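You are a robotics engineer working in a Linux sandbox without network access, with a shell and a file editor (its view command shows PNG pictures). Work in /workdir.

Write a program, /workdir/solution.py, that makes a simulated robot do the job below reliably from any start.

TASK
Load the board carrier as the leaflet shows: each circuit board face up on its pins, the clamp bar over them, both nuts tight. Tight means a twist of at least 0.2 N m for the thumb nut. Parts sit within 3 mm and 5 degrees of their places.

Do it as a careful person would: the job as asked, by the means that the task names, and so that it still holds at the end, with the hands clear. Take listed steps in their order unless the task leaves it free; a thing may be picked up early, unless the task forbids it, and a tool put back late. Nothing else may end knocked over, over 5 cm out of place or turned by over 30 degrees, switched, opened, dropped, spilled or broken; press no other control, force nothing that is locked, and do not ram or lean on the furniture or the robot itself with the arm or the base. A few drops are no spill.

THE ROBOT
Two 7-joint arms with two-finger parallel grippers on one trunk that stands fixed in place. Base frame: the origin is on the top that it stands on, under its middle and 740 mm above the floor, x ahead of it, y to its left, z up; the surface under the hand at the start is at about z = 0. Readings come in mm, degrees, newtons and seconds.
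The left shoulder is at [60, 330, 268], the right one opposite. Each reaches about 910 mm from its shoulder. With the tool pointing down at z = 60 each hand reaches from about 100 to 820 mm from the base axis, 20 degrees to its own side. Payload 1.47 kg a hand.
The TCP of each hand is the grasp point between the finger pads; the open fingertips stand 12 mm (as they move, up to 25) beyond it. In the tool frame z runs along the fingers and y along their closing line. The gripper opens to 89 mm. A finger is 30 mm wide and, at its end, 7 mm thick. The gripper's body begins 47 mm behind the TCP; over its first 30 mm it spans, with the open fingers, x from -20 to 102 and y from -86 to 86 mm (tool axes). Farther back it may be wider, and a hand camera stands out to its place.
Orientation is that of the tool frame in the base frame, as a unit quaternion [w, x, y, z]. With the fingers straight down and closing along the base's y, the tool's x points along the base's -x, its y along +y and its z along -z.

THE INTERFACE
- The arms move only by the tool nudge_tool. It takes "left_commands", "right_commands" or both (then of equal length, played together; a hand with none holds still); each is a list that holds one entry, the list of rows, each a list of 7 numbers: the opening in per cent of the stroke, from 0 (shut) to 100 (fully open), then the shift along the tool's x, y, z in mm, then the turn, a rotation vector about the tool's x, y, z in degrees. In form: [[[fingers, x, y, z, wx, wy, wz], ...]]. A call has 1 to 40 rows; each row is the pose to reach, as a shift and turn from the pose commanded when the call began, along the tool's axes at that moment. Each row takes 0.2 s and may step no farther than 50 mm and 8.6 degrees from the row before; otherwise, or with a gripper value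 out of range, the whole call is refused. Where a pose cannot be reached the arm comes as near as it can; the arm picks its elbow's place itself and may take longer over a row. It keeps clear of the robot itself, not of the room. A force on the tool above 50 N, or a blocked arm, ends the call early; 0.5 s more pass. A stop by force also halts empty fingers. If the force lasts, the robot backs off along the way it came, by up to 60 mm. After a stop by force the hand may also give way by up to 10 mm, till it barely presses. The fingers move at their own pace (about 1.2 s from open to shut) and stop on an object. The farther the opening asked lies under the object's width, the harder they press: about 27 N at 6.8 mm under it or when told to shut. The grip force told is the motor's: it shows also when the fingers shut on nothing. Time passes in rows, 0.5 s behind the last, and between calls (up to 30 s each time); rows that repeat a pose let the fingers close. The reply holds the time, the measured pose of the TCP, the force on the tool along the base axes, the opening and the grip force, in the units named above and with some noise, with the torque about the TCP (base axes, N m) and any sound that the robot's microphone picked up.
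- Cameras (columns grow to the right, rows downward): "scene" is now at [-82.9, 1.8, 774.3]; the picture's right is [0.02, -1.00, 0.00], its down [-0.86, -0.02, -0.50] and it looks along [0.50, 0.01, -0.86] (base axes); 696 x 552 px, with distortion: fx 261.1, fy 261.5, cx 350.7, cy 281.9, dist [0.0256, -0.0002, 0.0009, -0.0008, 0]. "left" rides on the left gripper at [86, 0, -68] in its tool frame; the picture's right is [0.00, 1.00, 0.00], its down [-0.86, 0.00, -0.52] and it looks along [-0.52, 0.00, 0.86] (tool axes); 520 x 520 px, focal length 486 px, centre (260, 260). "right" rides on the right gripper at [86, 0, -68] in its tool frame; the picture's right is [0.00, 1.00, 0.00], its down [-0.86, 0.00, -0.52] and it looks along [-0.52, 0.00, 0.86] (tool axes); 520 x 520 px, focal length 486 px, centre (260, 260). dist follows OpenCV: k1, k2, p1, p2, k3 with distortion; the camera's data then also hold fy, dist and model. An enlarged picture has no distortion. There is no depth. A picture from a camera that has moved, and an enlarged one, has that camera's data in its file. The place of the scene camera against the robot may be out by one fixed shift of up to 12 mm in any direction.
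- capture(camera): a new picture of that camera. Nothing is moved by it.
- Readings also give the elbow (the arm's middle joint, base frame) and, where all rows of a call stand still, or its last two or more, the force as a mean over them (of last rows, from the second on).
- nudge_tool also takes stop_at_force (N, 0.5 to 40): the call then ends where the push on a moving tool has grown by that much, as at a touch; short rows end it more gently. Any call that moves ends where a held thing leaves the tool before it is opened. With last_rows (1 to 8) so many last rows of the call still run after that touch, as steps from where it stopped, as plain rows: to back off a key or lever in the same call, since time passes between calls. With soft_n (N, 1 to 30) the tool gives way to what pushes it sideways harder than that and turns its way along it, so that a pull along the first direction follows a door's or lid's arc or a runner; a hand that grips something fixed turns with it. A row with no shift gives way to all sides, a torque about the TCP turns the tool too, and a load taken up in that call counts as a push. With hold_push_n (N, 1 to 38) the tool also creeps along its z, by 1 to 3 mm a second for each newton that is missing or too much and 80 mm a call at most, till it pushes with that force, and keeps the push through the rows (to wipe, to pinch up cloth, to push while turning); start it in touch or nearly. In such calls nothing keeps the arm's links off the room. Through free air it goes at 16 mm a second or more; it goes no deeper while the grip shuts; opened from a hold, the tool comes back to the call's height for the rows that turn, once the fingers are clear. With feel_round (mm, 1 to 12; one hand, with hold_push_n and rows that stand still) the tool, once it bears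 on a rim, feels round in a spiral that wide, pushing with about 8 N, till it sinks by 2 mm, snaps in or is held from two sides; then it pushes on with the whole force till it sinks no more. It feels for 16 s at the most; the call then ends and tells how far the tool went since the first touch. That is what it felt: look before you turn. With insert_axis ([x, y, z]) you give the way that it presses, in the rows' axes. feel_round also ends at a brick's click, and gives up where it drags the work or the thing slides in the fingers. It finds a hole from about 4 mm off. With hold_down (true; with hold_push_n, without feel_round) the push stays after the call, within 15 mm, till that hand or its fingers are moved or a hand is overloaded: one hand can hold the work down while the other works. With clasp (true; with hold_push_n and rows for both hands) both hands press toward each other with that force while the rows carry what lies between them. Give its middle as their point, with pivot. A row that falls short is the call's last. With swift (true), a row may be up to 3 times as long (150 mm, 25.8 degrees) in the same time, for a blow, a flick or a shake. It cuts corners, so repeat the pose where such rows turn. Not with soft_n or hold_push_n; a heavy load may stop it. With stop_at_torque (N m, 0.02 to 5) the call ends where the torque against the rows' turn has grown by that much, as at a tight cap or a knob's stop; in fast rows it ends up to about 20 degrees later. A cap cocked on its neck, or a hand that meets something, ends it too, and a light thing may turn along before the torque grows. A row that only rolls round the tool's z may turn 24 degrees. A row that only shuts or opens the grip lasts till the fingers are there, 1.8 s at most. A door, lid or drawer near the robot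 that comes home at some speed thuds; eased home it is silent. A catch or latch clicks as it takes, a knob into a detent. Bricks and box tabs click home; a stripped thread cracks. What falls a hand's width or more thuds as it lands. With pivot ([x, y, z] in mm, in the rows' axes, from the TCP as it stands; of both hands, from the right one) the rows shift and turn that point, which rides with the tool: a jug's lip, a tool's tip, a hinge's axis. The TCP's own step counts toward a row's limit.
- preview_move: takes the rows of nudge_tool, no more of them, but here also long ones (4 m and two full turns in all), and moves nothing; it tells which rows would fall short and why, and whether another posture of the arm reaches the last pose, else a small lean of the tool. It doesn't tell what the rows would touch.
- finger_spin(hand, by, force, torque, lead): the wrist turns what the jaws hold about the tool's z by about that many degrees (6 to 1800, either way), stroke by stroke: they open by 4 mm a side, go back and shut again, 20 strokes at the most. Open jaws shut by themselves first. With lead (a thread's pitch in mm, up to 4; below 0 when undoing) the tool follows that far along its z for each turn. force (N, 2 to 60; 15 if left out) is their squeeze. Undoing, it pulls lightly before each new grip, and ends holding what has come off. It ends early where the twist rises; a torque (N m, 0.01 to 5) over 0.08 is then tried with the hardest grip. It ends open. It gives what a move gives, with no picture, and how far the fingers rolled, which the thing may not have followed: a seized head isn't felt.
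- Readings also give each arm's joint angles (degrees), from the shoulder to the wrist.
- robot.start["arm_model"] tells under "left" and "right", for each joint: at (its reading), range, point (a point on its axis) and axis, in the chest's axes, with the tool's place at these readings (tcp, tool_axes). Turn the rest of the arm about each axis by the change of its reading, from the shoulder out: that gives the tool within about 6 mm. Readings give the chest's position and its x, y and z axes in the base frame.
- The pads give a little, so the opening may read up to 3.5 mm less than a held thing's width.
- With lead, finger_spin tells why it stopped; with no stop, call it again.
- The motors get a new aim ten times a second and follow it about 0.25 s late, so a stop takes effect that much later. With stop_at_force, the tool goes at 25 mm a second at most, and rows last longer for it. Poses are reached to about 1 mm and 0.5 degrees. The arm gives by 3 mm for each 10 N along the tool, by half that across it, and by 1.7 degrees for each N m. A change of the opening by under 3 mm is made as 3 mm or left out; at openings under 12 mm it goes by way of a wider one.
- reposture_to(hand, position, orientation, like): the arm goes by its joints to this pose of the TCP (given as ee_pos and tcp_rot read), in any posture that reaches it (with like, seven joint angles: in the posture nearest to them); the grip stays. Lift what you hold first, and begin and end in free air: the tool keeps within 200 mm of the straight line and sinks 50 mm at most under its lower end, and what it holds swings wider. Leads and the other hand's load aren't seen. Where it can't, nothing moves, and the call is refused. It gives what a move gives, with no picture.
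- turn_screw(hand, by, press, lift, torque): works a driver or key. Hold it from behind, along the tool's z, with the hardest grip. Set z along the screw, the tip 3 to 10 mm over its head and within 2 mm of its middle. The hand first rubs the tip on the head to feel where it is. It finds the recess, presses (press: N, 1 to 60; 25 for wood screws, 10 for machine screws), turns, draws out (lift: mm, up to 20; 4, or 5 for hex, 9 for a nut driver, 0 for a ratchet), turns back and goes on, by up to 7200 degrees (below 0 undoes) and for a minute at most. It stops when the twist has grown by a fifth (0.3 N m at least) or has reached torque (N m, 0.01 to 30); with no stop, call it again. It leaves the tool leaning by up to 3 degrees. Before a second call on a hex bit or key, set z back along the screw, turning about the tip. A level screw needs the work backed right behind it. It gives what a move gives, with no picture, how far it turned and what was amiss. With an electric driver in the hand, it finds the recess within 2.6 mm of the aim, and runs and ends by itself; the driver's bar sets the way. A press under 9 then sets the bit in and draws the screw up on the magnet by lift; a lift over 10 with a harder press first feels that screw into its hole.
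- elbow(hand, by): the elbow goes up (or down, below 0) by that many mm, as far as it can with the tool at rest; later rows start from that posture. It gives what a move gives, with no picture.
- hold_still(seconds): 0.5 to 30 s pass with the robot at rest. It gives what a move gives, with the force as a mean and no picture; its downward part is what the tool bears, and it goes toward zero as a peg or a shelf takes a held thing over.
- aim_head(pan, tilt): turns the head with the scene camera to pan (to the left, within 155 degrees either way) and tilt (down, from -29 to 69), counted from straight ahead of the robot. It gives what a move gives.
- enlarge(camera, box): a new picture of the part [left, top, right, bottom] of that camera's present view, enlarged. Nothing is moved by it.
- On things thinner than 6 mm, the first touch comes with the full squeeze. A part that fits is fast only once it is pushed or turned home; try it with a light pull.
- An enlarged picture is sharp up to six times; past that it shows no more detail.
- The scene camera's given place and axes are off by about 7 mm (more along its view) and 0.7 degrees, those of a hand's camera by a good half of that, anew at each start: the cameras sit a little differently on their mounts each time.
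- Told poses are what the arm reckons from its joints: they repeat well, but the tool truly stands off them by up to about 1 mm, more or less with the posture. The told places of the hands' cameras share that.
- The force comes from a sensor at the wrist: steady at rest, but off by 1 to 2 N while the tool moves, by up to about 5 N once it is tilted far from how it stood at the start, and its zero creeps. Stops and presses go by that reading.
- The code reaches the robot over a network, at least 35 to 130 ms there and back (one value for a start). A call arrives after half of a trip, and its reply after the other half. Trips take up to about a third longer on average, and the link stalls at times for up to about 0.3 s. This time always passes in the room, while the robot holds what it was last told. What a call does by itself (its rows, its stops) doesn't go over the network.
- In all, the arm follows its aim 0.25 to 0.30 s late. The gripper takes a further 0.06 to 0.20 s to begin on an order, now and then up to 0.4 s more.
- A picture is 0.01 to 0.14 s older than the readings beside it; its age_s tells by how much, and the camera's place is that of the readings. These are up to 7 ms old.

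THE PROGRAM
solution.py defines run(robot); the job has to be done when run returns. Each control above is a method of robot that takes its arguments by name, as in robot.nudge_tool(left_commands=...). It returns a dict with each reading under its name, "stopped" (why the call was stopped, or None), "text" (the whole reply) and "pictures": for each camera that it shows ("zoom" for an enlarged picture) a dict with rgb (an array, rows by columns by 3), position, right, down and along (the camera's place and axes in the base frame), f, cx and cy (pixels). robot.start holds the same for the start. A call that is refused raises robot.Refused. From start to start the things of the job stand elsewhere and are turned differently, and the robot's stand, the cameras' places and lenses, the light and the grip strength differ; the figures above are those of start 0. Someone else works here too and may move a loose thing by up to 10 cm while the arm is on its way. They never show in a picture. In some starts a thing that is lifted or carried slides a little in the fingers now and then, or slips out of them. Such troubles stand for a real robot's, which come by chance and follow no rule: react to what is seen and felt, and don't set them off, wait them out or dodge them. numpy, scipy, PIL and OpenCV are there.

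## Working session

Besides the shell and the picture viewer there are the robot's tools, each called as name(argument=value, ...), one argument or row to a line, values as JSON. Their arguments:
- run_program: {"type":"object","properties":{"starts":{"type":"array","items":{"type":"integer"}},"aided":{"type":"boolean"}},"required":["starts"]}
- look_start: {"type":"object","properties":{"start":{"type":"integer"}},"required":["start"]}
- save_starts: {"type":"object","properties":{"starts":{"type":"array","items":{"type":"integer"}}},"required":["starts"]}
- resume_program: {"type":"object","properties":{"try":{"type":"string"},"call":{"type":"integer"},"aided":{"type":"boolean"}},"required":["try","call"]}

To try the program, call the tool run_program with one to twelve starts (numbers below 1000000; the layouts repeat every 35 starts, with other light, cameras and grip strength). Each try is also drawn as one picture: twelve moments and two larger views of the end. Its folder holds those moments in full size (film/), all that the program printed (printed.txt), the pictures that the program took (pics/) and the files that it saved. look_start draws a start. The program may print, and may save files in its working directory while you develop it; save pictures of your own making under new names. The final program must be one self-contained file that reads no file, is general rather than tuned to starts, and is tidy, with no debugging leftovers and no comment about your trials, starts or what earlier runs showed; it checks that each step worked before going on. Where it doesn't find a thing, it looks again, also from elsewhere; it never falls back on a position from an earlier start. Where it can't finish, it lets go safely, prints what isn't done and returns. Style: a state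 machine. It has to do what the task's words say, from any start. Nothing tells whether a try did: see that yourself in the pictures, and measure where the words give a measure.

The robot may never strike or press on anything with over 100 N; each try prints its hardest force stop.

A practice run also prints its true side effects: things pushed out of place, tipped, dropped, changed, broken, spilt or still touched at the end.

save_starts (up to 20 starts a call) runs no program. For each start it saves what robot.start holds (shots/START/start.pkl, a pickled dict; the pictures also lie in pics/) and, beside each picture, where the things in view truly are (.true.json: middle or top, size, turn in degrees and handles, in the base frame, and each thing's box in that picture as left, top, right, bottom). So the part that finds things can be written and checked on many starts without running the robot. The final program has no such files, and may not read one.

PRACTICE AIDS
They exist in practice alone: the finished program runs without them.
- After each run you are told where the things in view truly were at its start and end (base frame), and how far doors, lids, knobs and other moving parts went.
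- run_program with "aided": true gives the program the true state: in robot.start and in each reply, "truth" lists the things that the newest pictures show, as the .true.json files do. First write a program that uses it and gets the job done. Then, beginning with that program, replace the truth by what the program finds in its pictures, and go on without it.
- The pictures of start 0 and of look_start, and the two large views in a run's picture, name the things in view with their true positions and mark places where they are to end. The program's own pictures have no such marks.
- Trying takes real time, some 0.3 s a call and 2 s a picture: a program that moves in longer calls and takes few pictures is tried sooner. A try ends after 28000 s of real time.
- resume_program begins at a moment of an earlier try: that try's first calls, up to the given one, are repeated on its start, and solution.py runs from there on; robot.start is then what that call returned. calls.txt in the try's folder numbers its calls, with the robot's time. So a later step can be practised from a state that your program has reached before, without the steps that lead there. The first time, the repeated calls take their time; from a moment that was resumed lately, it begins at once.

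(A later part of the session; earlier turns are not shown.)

View /workdir/m0.png

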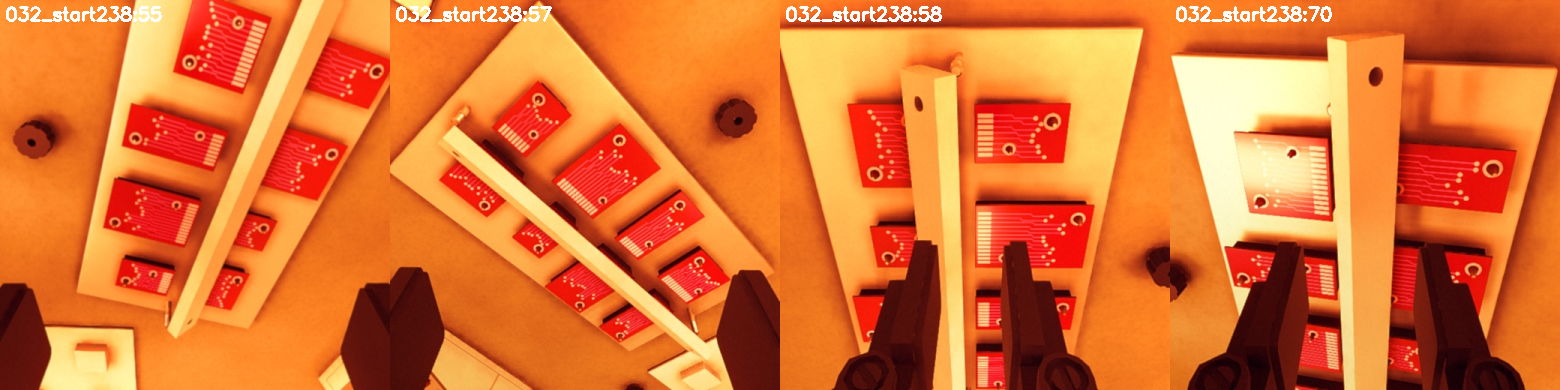

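```bash
cd /workdir; wc -l dev/p*.py dev/dbg.py; cat dev/p1.py
```

```text
  286 dev/p1.py
  293 dev/p2.py
  390 dev/p3.py
  825 dev/p4.py
   71 dev/dbg.py
 1865 total
"""Load the board carrier: eight circuit boards on their pins, the clamp bar, two thumb nuts.

Things are found by matching edge models to the pictures. The scene camera gives the overview;
the hand cameras, calibrated on the carrier, guide each grasp and each fit. Arm postures are
planned against a sphere model of the robot, the leaflet and the cabinet beside the bench.
Lengths are in mm, angles in degrees, and poses are 4 x 4 matrices.
"""
from copy import copy
from dataclasses import dataclass, replace
from enum import Enum, auto
from itertools import product
from operator import itemgetter

import cv2
import numpy as np
from scipy.ndimage import map_coordinates, maximum_filter
from scipy.optimize import linear_sum_assignment
from scipy.spatial.transform import Rotation


# ---------------------------------------------------------------- poses

def turn(vector):
    """The rotation matrix of a rotation vector."""
    return cv2.Rodrigues(np.radians(np.asarray(vector, float)))[0]


def pose_at(x=0.0, y=0.0, z=0.0, yaw=0.0):
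    pose = np.eye(4)
    pose[:3, :3], pose[:3, 3] = turn([0, 0, yaw]), (x, y, z)
    return pose


def turned(vector):
    pose = np.eye(4)
    pose[:3, :3] = turn(vector)
    return pose


def inverse(pose):
    return np.linalg.inv(pose)


def carry(pose, points):
    return np.asarray(points, float) @ pose[:3, :3].T + pose[:3, 3]


def as_step(pose):
    """Shift and rotation vector of a pose."""
    return np.r_[pose[:3, 3], Rotation.from_matrix(pose[:3, :3]).as_rotvec(degrees=True)]


def stepped(pose, step):
    """The pose shifted, and turned about its own origin, along the base axes."""
    moved = pose.copy()
    moved[:3, 3] += step[:3]
    moved[:3, :3] = turn(step[3:]) @ pose[:3, :3]
    return moved


def raised(pose, by):
    return pose_at(z=by) @ pose


def yaw_of(pose):
    return float(np.degrees(np.arctan2(pose[1, 0], pose[0, 0])))


def tilt_of(pose):
    return float(np.degrees(np.arccos(np.clip(abs(pose[2, 2]), 0, 1))))


def level(pose, z):
    return pose_at(pose[0, 3], pose[1, 3], z, yaw_of(pose))


def apart(a, b):
    """The distance between two poses, seen from above."""
    return float(np.linalg.norm(a[:2, 3] - b[:2, 3]))


def wrap(angle):
    return (angle + 180.0) % 360.0 - 180.0


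FINGERS_DOWN = turned([0, 180, 0])


# ---------------------------------------------------------------- the things of the job

PLATE_TOP, PAD_TOP, PIN_TOP, STUD_TOP, STUD_OFFSET = 11.0, 21.0, 29.5, 41.0, 146.0
REST_PLATE, REST_TOP, REST_CELL = 4.0, 15.0, (85, 95)
PAD_INSET, REST_INSET = (8, 2), (12, 16)    # by how much a pad and a block of a rest are smaller than their board
BOARD_THICK, BAR_THICK = 1.6, 12.0
NUT_TALL, HEAD_TALL, HEAD_RADIUS, COLLAR_RADIUS, NUT_BORE = 18.0, 12.0, 13.6, 9.5, 3.3
NUT_LEAN = 58.0     # of a nut that rests on the rims of its collar and its head
CARRIER_SIZE = (320, 184)
BENCH_WIDE, BENCH_NEAR, BENCH_FAR = 1150.0, 60.0, 750.0
LEAFLET_WIDE, LEAFLET_LONG, LEAFLET_DEEP, LEAFLET_TALL, LEAFLET_RISE = 420.0, 305.0, 195.0, 267.0, 60.0
BOARD_SIZES = {'narrow': (34, 72), 'large': (50, 72), 'small': (34, 50), 'square': (50, 50)}

# The leaflet's steps 2 and 3: kind of board, middle of its pad on the carrier, and the side of its
# rest (1 on the left, -1 on the right).
PADS = [('narrow', -109, 43, 1), ('large', -39, 43, -1), ('small', 31, 32, 1), ('square', 101, 32, 1),
        ('square', -101, -32, -1), ('narrow', -31, -43, -1), ('large', 39, -43, 1), ('small', 109, -32, -1)]

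# An edge sample is a row: place, outward direction, +1 if the outside is brighter, height of the
# side wall under it, colour channel, widest search that can't mistake it, least contrast.
GREEN, REDNESS, RED = range(3)
PLACE, OUTWARD, SIGN, WALL, CHANNEL, LIMIT, CONTRAST = slice(0, 3), slice(3, 5), 5, 6, 7, 8, 9


def edges(points, outward, z, sign, channel, wall=0.0, limit=99.0, contrast=8.0):
    rows = np.zeros((len(points), 10))
    rows[:, :2], rows[:, 2], rows[:, OUTWARD] = points, z, outward
    rows[:, SIGN:] = sign, wall, channel, limit, contrast
    return rows


def rectangle(middle, size, spacing, least=3, **look):
    rows = []
    for outward in np.array([(1, 0), (-1, 0), (0, 1), (0, -1)]):
        along = np.abs(outward[::-1])
        length = float(along @ size)
        steps = np.linspace(-1, 1, max(least, int(length / spacing))) * (length / 2 - 2.5)
        points = np.add(middle, outward * size / 2) + steps[:, None] * along
        rows.append(edges(points, outward, **look))
    return np.vstack(rows)


def circle(middle, radius, count, **look):
    angles = np.arange(count) * 2 * np.pi / count
    outward = np.c_[np.cos(angles), np.sin(angles)]
    return edges(middle + radius * outward, outward, **look)


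def placed(rows, pose):
    rows = rows.copy()
    rows[:, PLACE] = carry(pose, rows[:, PLACE])
    rows[:, OUTWARD] = rows[:, OUTWARD] @ pose[:2, :2].T
    return rows


def board_holes(wide, long):
    return (9.4 - wide / 2, long / 2 - 8.75), (wide / 2 - 8.95, 19.05 - long / 2)


def board_outline(wide, long):
    return rectangle((0, 0.15), (wide, long - 0.3), 3.5, z=0, sign=-1, channel=REDNESS, wall=2.0)


def board_edges(wide, long):
    """Outline, the rings round the two holes and the row of contacts."""
    gold, (big, small) = dict(z=0, sign=-1, channel=GREEN), board_holes(wide, long)
    count = int((wide - 8) / 3.2)
    pitch = (wide - 8.15) / count
    row = np.c_[(np.arange(count) - (count - 1) / 2) * pitch + 0.2, np.full(count, -long / 2)]
    return np.vstack([
        board_outline(wide, long), circle(big, 4.45, 16, **gold), circle(small, 3.5, 14, **gold),
        edges(row + (0, 9.95), (0, 1), **gold),
        edges(row + (0, 2.05), (0, -1), limit=1.3, **gold),
        edges(row + (0.3 * pitch, 6), (1, 0), limit=0.9, **gold),
        edges(row + (-0.3 * pitch, 6), (-1, 0), limit=0.9, **gold)])


@dataclass
class Shape:
    """A thing's edge model. Its frame lies in the middle of its top."""
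    edges: np.ndarray
    size: tuple = (0, 0, 0)
    period: float = 360.0       # it looks the same after this turn; 0 if round
    grain: float = 1.5          # mm a pixel at which it is searched for
    doubts: tuple = (0,)        # turns by which a search may be out
    rolls: tuple = (0,)         # about its x, by which it may lie askew

    def outline(self, camera):
        """The edges that show from this place in the shape's frame."""
        return self.edges

    def corners(self, margin=0.0):
        x, y, z = self.size
        return np.array([(i * (x / 2 + margin), j * (y / 2 + margin), -k * z)
                         for i in (-1, 1) for j in (-1, 1) for k in (0, 1)])

    def underside(self):
        x, y, z = self.size
        return np.array(list(product(np.linspace(-x / 2, x / 2, x // 5), np.linspace(-y / 2, y / 2, y // 5), [-z])))


class LyingNut(Shape):
    """A nut that has tipped over by an angle. What shows is its dark head, less what the bright collar hides."""

    def __init__(self, angle):
        self.body = pose_at(z=-HEAD_RADIUS) @ turned([0, -angle, 0]) @ pose_at(z=HEAD_TALL / 2)     # the nut's frame
        super().__init__(self.outline(np.array([0, 0, 1e4])), (12, 26, 2 * HEAD_RADIUS),
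                         grain=2.0, doubts=tuple(range(0, 360, 30)))

    def outline(self, camera):
        def ring(radius, z):
            """A ring round the nut's axis, as the camera sees it on the level of the head's middle."""
            rays = carry(self.body, circle((0, 0), radius, 24, z=z, sign=1, channel=RED)[:, PLACE]) - camera
            return camera[:2] - rays[:, :2] * (HEAD_RADIUS + camera[2]) / rays[:, 2:]

        def paint(radius, ends, value):
            points = np.vstack([ring(radius, end) for end in ends])
            cv2.fillConvexPoly(mask, cv2.convexHull(np.round(4 * points + 128).astype(np.int32)), value)

        def unit(vectors):
            return vectors / (np.linalg.norm(vectors, axis=1, keepdims=True) + 1e-9)

        mask, facing = np.zeros((256, 256), np.uint8), unit(carry(inverse(self.body), [camera]))[0, 2]
        paint(HEAD_RADIUS, (0, -HEAD_TALL), 1)
        if facing < 0:
            paint(COLLAR_RADIUS, (-HEAD_TALL, -NUT_TALL), 0)
        cells = np.vstack(cv2.findContours(mask, cv2.RETR_LIST, cv2.CHAIN_APPROX_NONE)[0])[::6, 0]
        slopes = np.stack(np.gradient(cv2.GaussianBlur(np.float32(mask), (0, 0), 3))[::-1], -1)
        rows = [edges((cells - 128) / 4, -unit(slopes[cells[:, 1], cells[:, 0]]), -HEAD_RADIUS, 1, RED)]
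        if facing > 0.6:
            hole = ring(NUT_BORE, 0)
            rows.append(edges(hole, unit(hole - hole.mean(axis=0)), -HEAD_RADIUS, 1, RED, limit=1.3, contrast=3))
        return np.vstack(rows)


SHAPES = {}
for kind, size in BOARD_SIZES.items():
    SHAPES[kind] = Shape(board_edges(*size), (*size, BOARD_THICK), doubts=(0, 180))
    SHAPES[f'{kind} overturned'] = Shape(board_outline(*size), (*size, BOARD_THICK), period=180)
SHAPES['bar'] = Shape(np.vstack(
    [rectangle((0, 0), (320, 27.75), 5, least=16, z=0, sign=-1, channel=GREEN)]
    + [circle((x, 0), 3.75, 16, z=0, sign=1, channel=GREEN) for x in (-STUD_OFFSET, STUD_OFFSET)]),
    (320, 28, BAR_THICK), period=180, grain=2.5)
SHAPES['bar askew'] = replace(SHAPES['bar'], rolls=(-18, 18), edges=np.vstack([
    SHAPES['bar'].edges, rectangle((0, 0), (320, 27.75), 7, z=0, sign=-1, channel=GREEN, wall=BAR_THICK)]))
SHAPES['bar on its side'] = Shape(rectangle((0, 0), (320, BAR_THICK), 5, least=8, z=0, sign=-1, channel=GREEN),
                                  (320, 12, 28), period=180, grain=2.5)
SHAPES['nut'] = Shape(np.vstack([
    circle((0, 0), HEAD_RADIUS, 40, z=0, sign=1, channel=RED, wall=12),
    circle((0, 0), NUT_BORE, 20, z=0, sign=1, channel=RED, limit=1.3, contrast=3)]),
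    (26, 26, NUT_TALL), period=0, grain=2.0)
SHAPES['nut overturned'] = replace(SHAPES['nut'], edges=np.vstack([
    circle((0, 0), HEAD_RADIUS, 24, z=HEAD_TALL - NUT_TALL, sign=1, channel=RED, wall=HEAD_TALL),
    circle((0, 0), COLLAR_RADIUS, 30, z=0, sign=-1, channel=RED),
    circle((0, 0), NUT_BORE, 16, z=0, sign=1, channel=RED)]))
SHAPES['nut on its side'], SHAPES['nut leaning'] = LyingNut(90), LyingNut(NUT_LEAN)
LEAFLET = Shape(rectangle((0, LEAFLET_LONG / 2), (LEAFLET_WIDE, LEAFLET_LONG), 8,
                          z=0, sign=-1, channel=GREEN), (LEAFLET_WIDE, LEAFLET_LONG, 0))
BAR_SEAT = pose_at(z=PAD_TOP + BOARD_THICK + BAR_THICK - PLATE_TOP)


def pad_seat(index):
    """Where a board belongs, in the carrier's frame (the middle of the plate's top)."""
    _, x, y, _ = PADS[index]
    return pose_at(x, y + np.sign(y), PAD_TOP + BOARD_THICK - PLATE_TOP, 0 if y > 0 else 180)


def nut_seat(side):
    return pose_at(side * STUD_OFFSET, 0, NUT_TALL) @ BAR_SEAT


def carrier_shape(loaded=()):
    """The carrier as it looks with boards on these pads. Once it is full, the bar may hide its middle."""
    full = len(loaded) == len(PADS)
    rows = [rectangle((0, 0), (318.8, 182.8), 3 if full else 10, z=-1.1, sign=-1, channel=GREEN)]
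    for index, (kind, x, y, _) in enumerate(PADS):
        if index in loaded:
            rows.append(placed(SHAPES[kind].edges[::3], pad_seat(index)))
        else:
            rows.append(rectangle((x, y), np.subtract(BOARD_SIZES[kind], PAD_INSET), 3.5, z=PAD_TOP - PLATE_TOP,
                                  sign=1, channel=GREEN, wall=PAD_TOP - PLATE_TOP))
    rows = np.vstack(rows)
    return Shape(rows[np.abs(rows[:, 1]) > 22] if full else rows, (*CARRIER_SIZE, PLATE_TOP),
                 grain=3.0, doubts=(0, 180))


class Ground:
    """The bench and the things on it, as boxes: the pose of each one's top, and its size."""

    def __init__(self, boxes):
        self.frames = inverse(np.array([pose for pose, _ in boxes]))
        self.halves = np.array([size for _, size in boxes])[:, None] / 2 + 1

    def depths(self, points):
        """How deep each point lies in the ground; below 0 if it is over it."""
        local = points @ self.frames[:, :3, :3].transpose(0, 2, 1) + self.frames[:, None, :3, 3]
        inside = np.all(np.abs(local[..., :2]) < self.halves, axis=-1)
        return -np.where(inside, local[..., 2], points[:, 2]).min(axis=0)
```

```bash
cd /workdir; cat dev/p2.py
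```

```text
# ---------------------------------------------------------------- seeing

# How far a fit may take a thing from where it is expected: shift and turn along its level axes.
LEVEL = (20, 20, 0.02, 0.01, 0.01, 20)
RESTING = (20, 20, 0.7, 0.1, 0.1, 20)
SCENE = (20, 20, 10, 0.7, 0.7, 20)
ANYHOW = (20, 20, 8, 12, 12, 20)
MOUNT = (4, 4, 4, 0.4, 0.4, 0.4)                # how far off a hand's camera may sit
WOBBLE = (0.15, 0.15, 0.15, 0.03, 0.03, 0.03)   # and how much its told pose may be out besides
BLEED = np.array([0.35, -0.35, 0.35])   # pixels by which light spreads over an edge, by channel


class View:
    """A picture, its camera's pose, and the parts of it that are hidden."""

    def __init__(self, picture, correction=np.eye(4)):
        told = np.eye(4)
        axes = np.c_[picture['right'], picture['down'], picture['along']]
        told[:3, :3], told[:3, 3] = Rotation.from_matrix(axes).as_matrix(), picture['position']
        self.told, self.camera = told, told @ correction
        self.focal = np.array([picture['f'], picture.get('fy', picture['f'])])
        self.centre = np.array([picture['cx'], picture['cy']]) - 0.5
        self.lens = picture.get('dist')
        rgb = cv2.GaussianBlur(np.asarray(picture['rgb'], np.float32), (0, 0), 0.7)
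        self.channels = [rgb[..., 1].copy(), rgb[..., 0] - 1.6 * rgb[..., 1], rgb[..., 0].copy()]
        self.clear = np.zeros(rgb.shape[:2], np.uint8)
        self.clear[3:-3, 3:-3] = 1

    def project(self, points):
        local = (points - self.camera[:3, 3]) @ self.camera[:3, :3]
        flat = local[..., :2] / np.maximum(local[..., 2:], 1.0)
        if self.lens is not None:
            k1, k2, p1, p2, k3 = self.lens
            x, y = np.moveaxis(np.clip(flat, -2.5, 2.5), -1, 0)
            r2 = x * x + y * y
            gain = 1 + k1 * r2 + k2 * r2 ** 2 + k3 * r2 ** 3
            flat = np.stack([x * gain + 2 * p1 * x * y + p2 * (r2 + 2 * x * x),
                             y * gain + p1 * (r2 + 2 * y * y) + 2 * p2 * x * y], -1)
        return flat * self.focal + self.centre

    def hide(self, corners):
        """Ignore from now on what lies behind the convex body with these corners."""
        pixels = np.clip(self.project(corners), -5000, 5000).astype(np.int32)
        cv2.fillConvexPoly(self.clear, cv2.convexHull(pixels), 0)

    def without(self, bodies):
        """A copy of the view in which these bodies are hidden too."""
        view = copy(self)
        view.clear = self.clear.copy()
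        for corners in bodies:
            view.hide(corners)
        return view

    def shows(self, points):
        pixels = np.round(self.project(points)).astype(int)
        columns = np.clip(pixels[..., 0], 0, self.clear.shape[1] - 1)
        return self.clear[np.clip(pixels[..., 1], 0, self.clear.shape[0] - 1), columns] > 0

    def shade(self, points):
        """How bright the darkest sixth of the patch that these points span is, against the whole picture."""
        patch = cv2.fillConvexPoly(np.zeros_like(self.clear), cv2.convexHull(np.int32(self.project(points))), 1)
        return np.percentile(self.channels[RED][patch > 0], 15) / np.median(self.channels[RED])

    def from_above(self, channel, points):
        """The channel's values at a grid of points, and which of them are in view."""
        pixels = self.project(points).astype(np.float32)
        rows, columns = pixels.shape[0] // 2, pixels.shape[1] // 2
        stride = np.linalg.norm(pixels[rows, columns] - pixels[rows, columns - 1])
        image = cv2.GaussianBlur(self.channels[channel], (0, 0), float(np.clip(stride / 2.5, 0.3, 6)))
        return (cv2.remap(image, pixels, None, cv2.INTER_LINEAR, borderMode=cv2.BORDER_REPLICATE),
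                cv2.remap(self.clear, pixels, None, cv2.INTER_NEAREST))

    def match(self, shape, pose, reach):
        """Look for each edge sample within `reach` mm of where the pose puts it.

        Gives, for the samples in view: their places, the pixels that they move across their edge
        for each mm, how many pixels away the edge is, and whether one was there at all.
        """
        rows = shape.outline(carry(inverse(pose), self.camera[:3, 3]))
        points = carry(pose, rows[:, PLACE])
        outward = rows[:, OUTWARD] @ pose[:3, :2].T
        facing = np.einsum('ij,ij->i', self.camera[:3, 3] - points, outward) > 0
        points = points - np.outer(facing * rows[:, WALL], pose[:3, 2])
        pixels = self.project(points)
        slopes = np.stack([self.project(points + 0.1 * axis) - pixels for axis in np.eye(3)], -1) * 10
        along = np.einsum('ijk,ik->ij', slopes, np.cross(pose[:3, 2], outward))
        along /= np.linalg.norm(along, axis=1, keepdims=True) + 1e-9
        across = along[:, ::-1] * (1, -1)
        rate = np.einsum('ij,ijk->ik', across, slopes)
        scale = np.einsum('ij,ij->i', rate, outward)
        way = (np.sign(scale) * rows[:, SIGN])[:, None]
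        across, rate, scale = across * way, rate * way, np.abs(scale)
        use = self.shows(points) & (rows[:, LIMIT] >= reach) & (rows[:, LIMIT] * scale > 1.6)
        rows, points, pixels, along, across, rate, scale = (
            a[use] for a in (rows, points, pixels, along, across, rate, scale))

        radius = np.clip(reach * scale, 1.5, 45)
        steps = np.arange(-2 * np.ceil(radius.max(initial=2)) - 2, 2 * np.ceil(radius.max(initial=2)) + 3) / 2
        profile = np.zeros((len(rows), len(steps)))
        for channel, image in enumerate(self.channels):
            mine = rows[:, CHANNEL] == channel
            for aside in (-1, 0, 1) if mine.any() else ():
                at = (pixels[mine] + aside * along[mine])[:, None] + steps[:, None] * across[mine, None]
                profile[mine] += map_coordinates(image, [at[..., 1], at[..., 0]], order=1, mode='nearest') / 3
        rise, steps = profile[:, 2:] - profile[:, :-2], steps[1:-1]
        before, here, after = rise[:, :-2], rise[:, 1:-1], rise[:, 2:]
        distance = np.abs(steps[1:-1]) / radius[:, None]
        peaks = (here >= before) & (here > after) & (distance <= 1) & (here > rows[:, [CONTRAST]] / 2)
        best = np.arange(len(rows)), np.argmax(peaks * here * (1 - 0.5 * distance ** 2), axis=1)
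        bend = np.minimum(before[best] - 2 * here[best] + after[best], -1e-6)
        offset = steps[1:-1][best[1]] + np.clip(0.25 * (before[best] - after[best]) / bend, -0.5, 0.5)
        return points, rate, offset + BLEED[rows[:, CHANNEL].astype(int)], peaks[best]


def motion_rates(points, rate, pivot):
    """How the edges move in the picture with a shift and a turn about the pivot."""
    return np.c_[rate, np.radians(np.cross(points - pivot, rate))]


def robust_step(rates, offsets, spread, so_far):
    """The step that best explains the offsets, unmoved by strays and held back by `spread`."""
    step, prior = np.zeros(rates.shape[1]), 1 / np.square(spread)
    for _ in range(5):
        misses = offsets - rates @ step
        width = max(0.5, 1.5 * np.median(np.abs(misses)))
        weights = 1 / (width ** 2 + misses ** 2)
        step = np.linalg.solve((rates.T * weights) @ rates + np.diag(prior),
                               (rates.T * weights) @ offsets - prior * so_far)
    return step


def reaches(first):
    return [first] + [r for r in (9, 6, 4, 2.5, 1.8, 1.25, 0.85, 0.7) if r < first]


@dataclass
class Sighting:
    pose: np.ndarray
    score: float    # the share of the edges in view that lie where they should
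    seen: float     # the share of all edges that are in view


def judge(shape, pose, views):
    good = count = 0
    for view in views:
        _, _, offsets, found = view.match(shape, pose, 0.7)
        good, count = good + np.sum(found & (np.abs(offsets) < 1.5)), count + len(found)
    points = carry(pose, shape.edges[:, PLACE])
    seen = np.any([view.shows(points) for view in views], axis=0).mean()
    return Sighting(pose, good / max(count, 1), float(seen))


def fit(shape, pose, views, spread, reach=4.0):
    """Move a pose until the shape's edges lie on those in the views."""
    total, heading = np.zeros(6), np.kron(np.eye(2), turn([0, 0, yaw_of(pose)]))
    for distance in reaches(reach):
        rates, offsets = [], []
        for view in views:
            points, rate, offset, found = view.match(shape, pose, distance)
            rates.append(motion_rates(points[found], rate[found], pose[:3, 3]))
            offsets.append(offset[found])
        if sum(map(len, offsets)) < 10:
            return Sighting(pose, 0.0, 0.0)
        step = robust_step(np.vstack(rates) @ heading, np.concatenate(offsets), spread, total)
        pose, total = stepped(pose, heading @ step), total + step
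    return judge(shape, pose, views)


def calibrate(shape, z, views, poses):
    """Fit the pose of a level thing at a known height, and the mounting error of the camera that took the views.

    `poses` are where each view by itself puts the thing. Gives the sighting and the correction, which
    multiplies the camera's told pose from the right.
    """
    pose, spread = level(poses[0], z), np.r_[LEVEL, MOUNT, np.tile(WOBBLE, len(views))]
    total = np.r_[np.zeros(12), np.ravel([as_step(inverse(view.told) @ pose @ inverse(seen) @ view.camera)
                                          for view, seen in zip(views, poses)])]
    for distance in reaches(6.0):
        rates, offsets = [], []
        for index, (view, wobble) in enumerate(zip(views, total[12:].reshape(-1, 6))):
            view.camera = view.told @ stepped(np.eye(4), total[6:12] + wobble)
            points, rate, offset, found = view.match(shape, pose, distance)
            points, rate, axes = points[found], rate[found], view.camera[:3, :3]
            block = np.zeros((len(points), len(spread)))
            block[:, :6] = motion_rates(points, rate, pose[:3, 3])
            block[:, 6:12] = -motion_rates((points - view.camera[:3, 3]) @ axes, rate @ axes, 0)
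            block[:, 12 + 6 * index:18 + 6 * index] = block[:, 6:12]
            rates.append(block)
            offsets.append(offset[found])
        if sum(map(len, offsets)) < 30:
            return Sighting(pose, 0.0, 0.0), np.eye(4)
        step = robust_step(np.vstack(rates), np.concatenate(offsets), spread, total)
        pose, total = stepped(pose, step[:6]), total + step
    return judge(shape, pose, views), stepped(np.eye(4), total[6:12])


def grid(region, z, grain):
    """Points over the region (x from, x to, y from, y to); columns run along x, rows along y."""
    x, y = np.meshgrid(np.arange(region[0], region[1], grain), np.arange(region[2], region[3], grain))
    return np.stack([x, y, np.full(x.shape, z)], -1)


def around(pose, radius):
    x, y = pose[:2, 3]
    return x - radius, x + radius, y - radius, y + radius


def edge_directions(views, channel, points):
    """The direction of the edges at a grid of points, with a length up to 1 for strong ones."""
    total, count = np.zeros(points.shape[:2] + (2,), np.float32), 0
    for view in views:
        image, clear = view.from_above(channel, points)
        clear = cv2.erode(clear, np.ones((3, 3)))[..., None]
        slope = np.stack(np.gradient(cv2.GaussianBlur(image, (0, 0), 0.8))[::-1], -1)
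        total += clear * slope / (np.linalg.norm(slope, axis=-1, keepdims=True) + 7)
        count = count + clear
    return cv2.GaussianBlur(total / np.maximum(count, 1), (0, 0), 0.8)


def guesses(shape, views, region, z, count, yaws=None):
    """The level poses in the region at which the shape's edges match the views best."""
    rows, grain = shape.edges[shape.edges[:, LIMIT] > 5], shape.grain
    half = int(np.linalg.norm(rows[:, :2], axis=1).max() / grain) + 2
    height = z + np.mean(rows[:, 2] - rows[:, WALL] / 2)
    points = grid(np.add(region, np.array([-1, 1, -1, 1]) * half * grain), height, grain)
    channels = sorted(set(rows[:, CHANNEL].astype(int)))
    field = np.concatenate([edge_directions(views, channel, points) for channel in channels], -1)
    if yaws is None:
        yaws = np.arange(0, max(shape.period, 1), min(6.0, 190 / half))
    scores = []
    for yaw in yaws:
        spun = placed(rows, pose_at(yaw=yaw))
        cells = np.round(spun[:, :2] / grain).astype(int) + half
        template = np.zeros((2 * half + 1, 2 * half + 1, field.shape[2]), np.float32)
        for axis in (0, 1):
            layer = 2 * np.searchsorted(channels, rows[:, CHANNEL]) + axis
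            np.add.at(template, (cells[:, 1], cells[:, 0], layer), spun[:, 3 + axis] * rows[:, SIGN])
        scores.append(cv2.matchTemplate(field, template, cv2.TM_CCORR) / len(rows))
    best, which = np.max(scores, axis=0), np.argmax(scores, axis=0)
    peaks = np.argwhere((best == maximum_filter(best, 11)) & (best > 0.08))
    peaks = sorted(map(tuple, peaks), key=lambda cell: -best[cell])[:count]
    return [pose_at(*points[row + half, column + half, :2], z, yaws[which[row, column]])
            for row, column in peaks]


def search(shape, views, region, z, spread=LEVEL, count=3, yaws=None):
    """Sightings of a shape in a region, the best first."""
    found = [fit(shape, start @ pose_at(yaw=yaw) @ turned([roll, 0, 0]), views, spread, 6.0)
             for start, yaw, roll in product(guesses(shape, views, region, z, count, yaws), shape.doubts, shape.rolls)]
    distinct = []
    for sighting in sorted(found, key=lambda s: -s.score * min(1.0, s.seen + 0.3)):
        if all(apart(sighting.pose, other.pose) > 24 for other in distinct):
            distinct.append(sighting)
    return distinct


def red_patches(shape, view):
    """The poses, at any tilt, in which a board would cover one of the red patches of a hand's view."""
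    red = np.uint8(view.channels[GREEN] < 0.3 * view.channels[RED] - 20) & view.clear
    patches, _ = cv2.findContours(cv2.morphologyEx(red, cv2.MORPH_CLOSE, np.ones((5, 5))),
                                  cv2.RETR_EXTERNAL, cv2.CHAIN_APPROX_SIMPLE)
    for patch in sorted(patches, key=cv2.contourArea)[-3:]:
        hull = cv2.convexHull(patch)
        if cv2.contourArea(patch) > 400 and len(hull) > 3:
            rays = (cv2.approxPolyN(np.float32(hull), 4).reshape(4, 2) - view.centre) / view.focal
            for first in range(4):
                _, turns, shifts, _ = cv2.solvePnPGeneric(shape.corners()[[0, 2, 6, 4]], np.roll(rays, first, axis=0),
                                                          np.eye(3), None, flags=cv2.SOLVEPNP_IPPE)
                for vector, shift in zip(turns, shifts):
                    pose = view.camera @ stepped(np.eye(4), np.r_[shift[:, 0], np.degrees(vector[:, 0])])
                    if pose[2, 2] > 0.3 and -30 < pose[2, 3] < 80:
                        yield pose


def find_leaflet(view, region):
    """The leaflet's pose, from the middle of its lower edge; None if it isn't seen."""
    foot = Shape(LEAFLET.edges[LEAFLET.edges[:, 1] < 45], grain=3.0)
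    starts = guesses(foot, [view], region, 0.0, 8, np.arange(-135, -44, 1.5))
    found = [fit(LEAFLET, start @ turned([LEAFLET_RISE, 0, 0]), [view],
                 np.array([30, 30, 2, 1, 1, 10]), 20.0) for start in starts]
    best = max(found, key=lambda s: s.score, default=None)
    return best.pose if best and best.score > 0.55 else None


def find_bench_edge(view):
    """The y of the bench's left edge, where the cabinet stands; None if it isn't seen."""
    points = grid((400, 720, 420, 860), 0.0, 2.0)
    image, _ = view.from_above(GREEN, points)
    fall = -np.median(np.gradient(np.log(cv2.GaussianBlur(image, (0, 0), 1.5) + 10), axis=0), axis=1)
    clear = np.flatnonzero(fall > max(0.025, 0.6 * fall.max()))
    return float(points[clear[0], 0, 1]) if len(clear) else None
```

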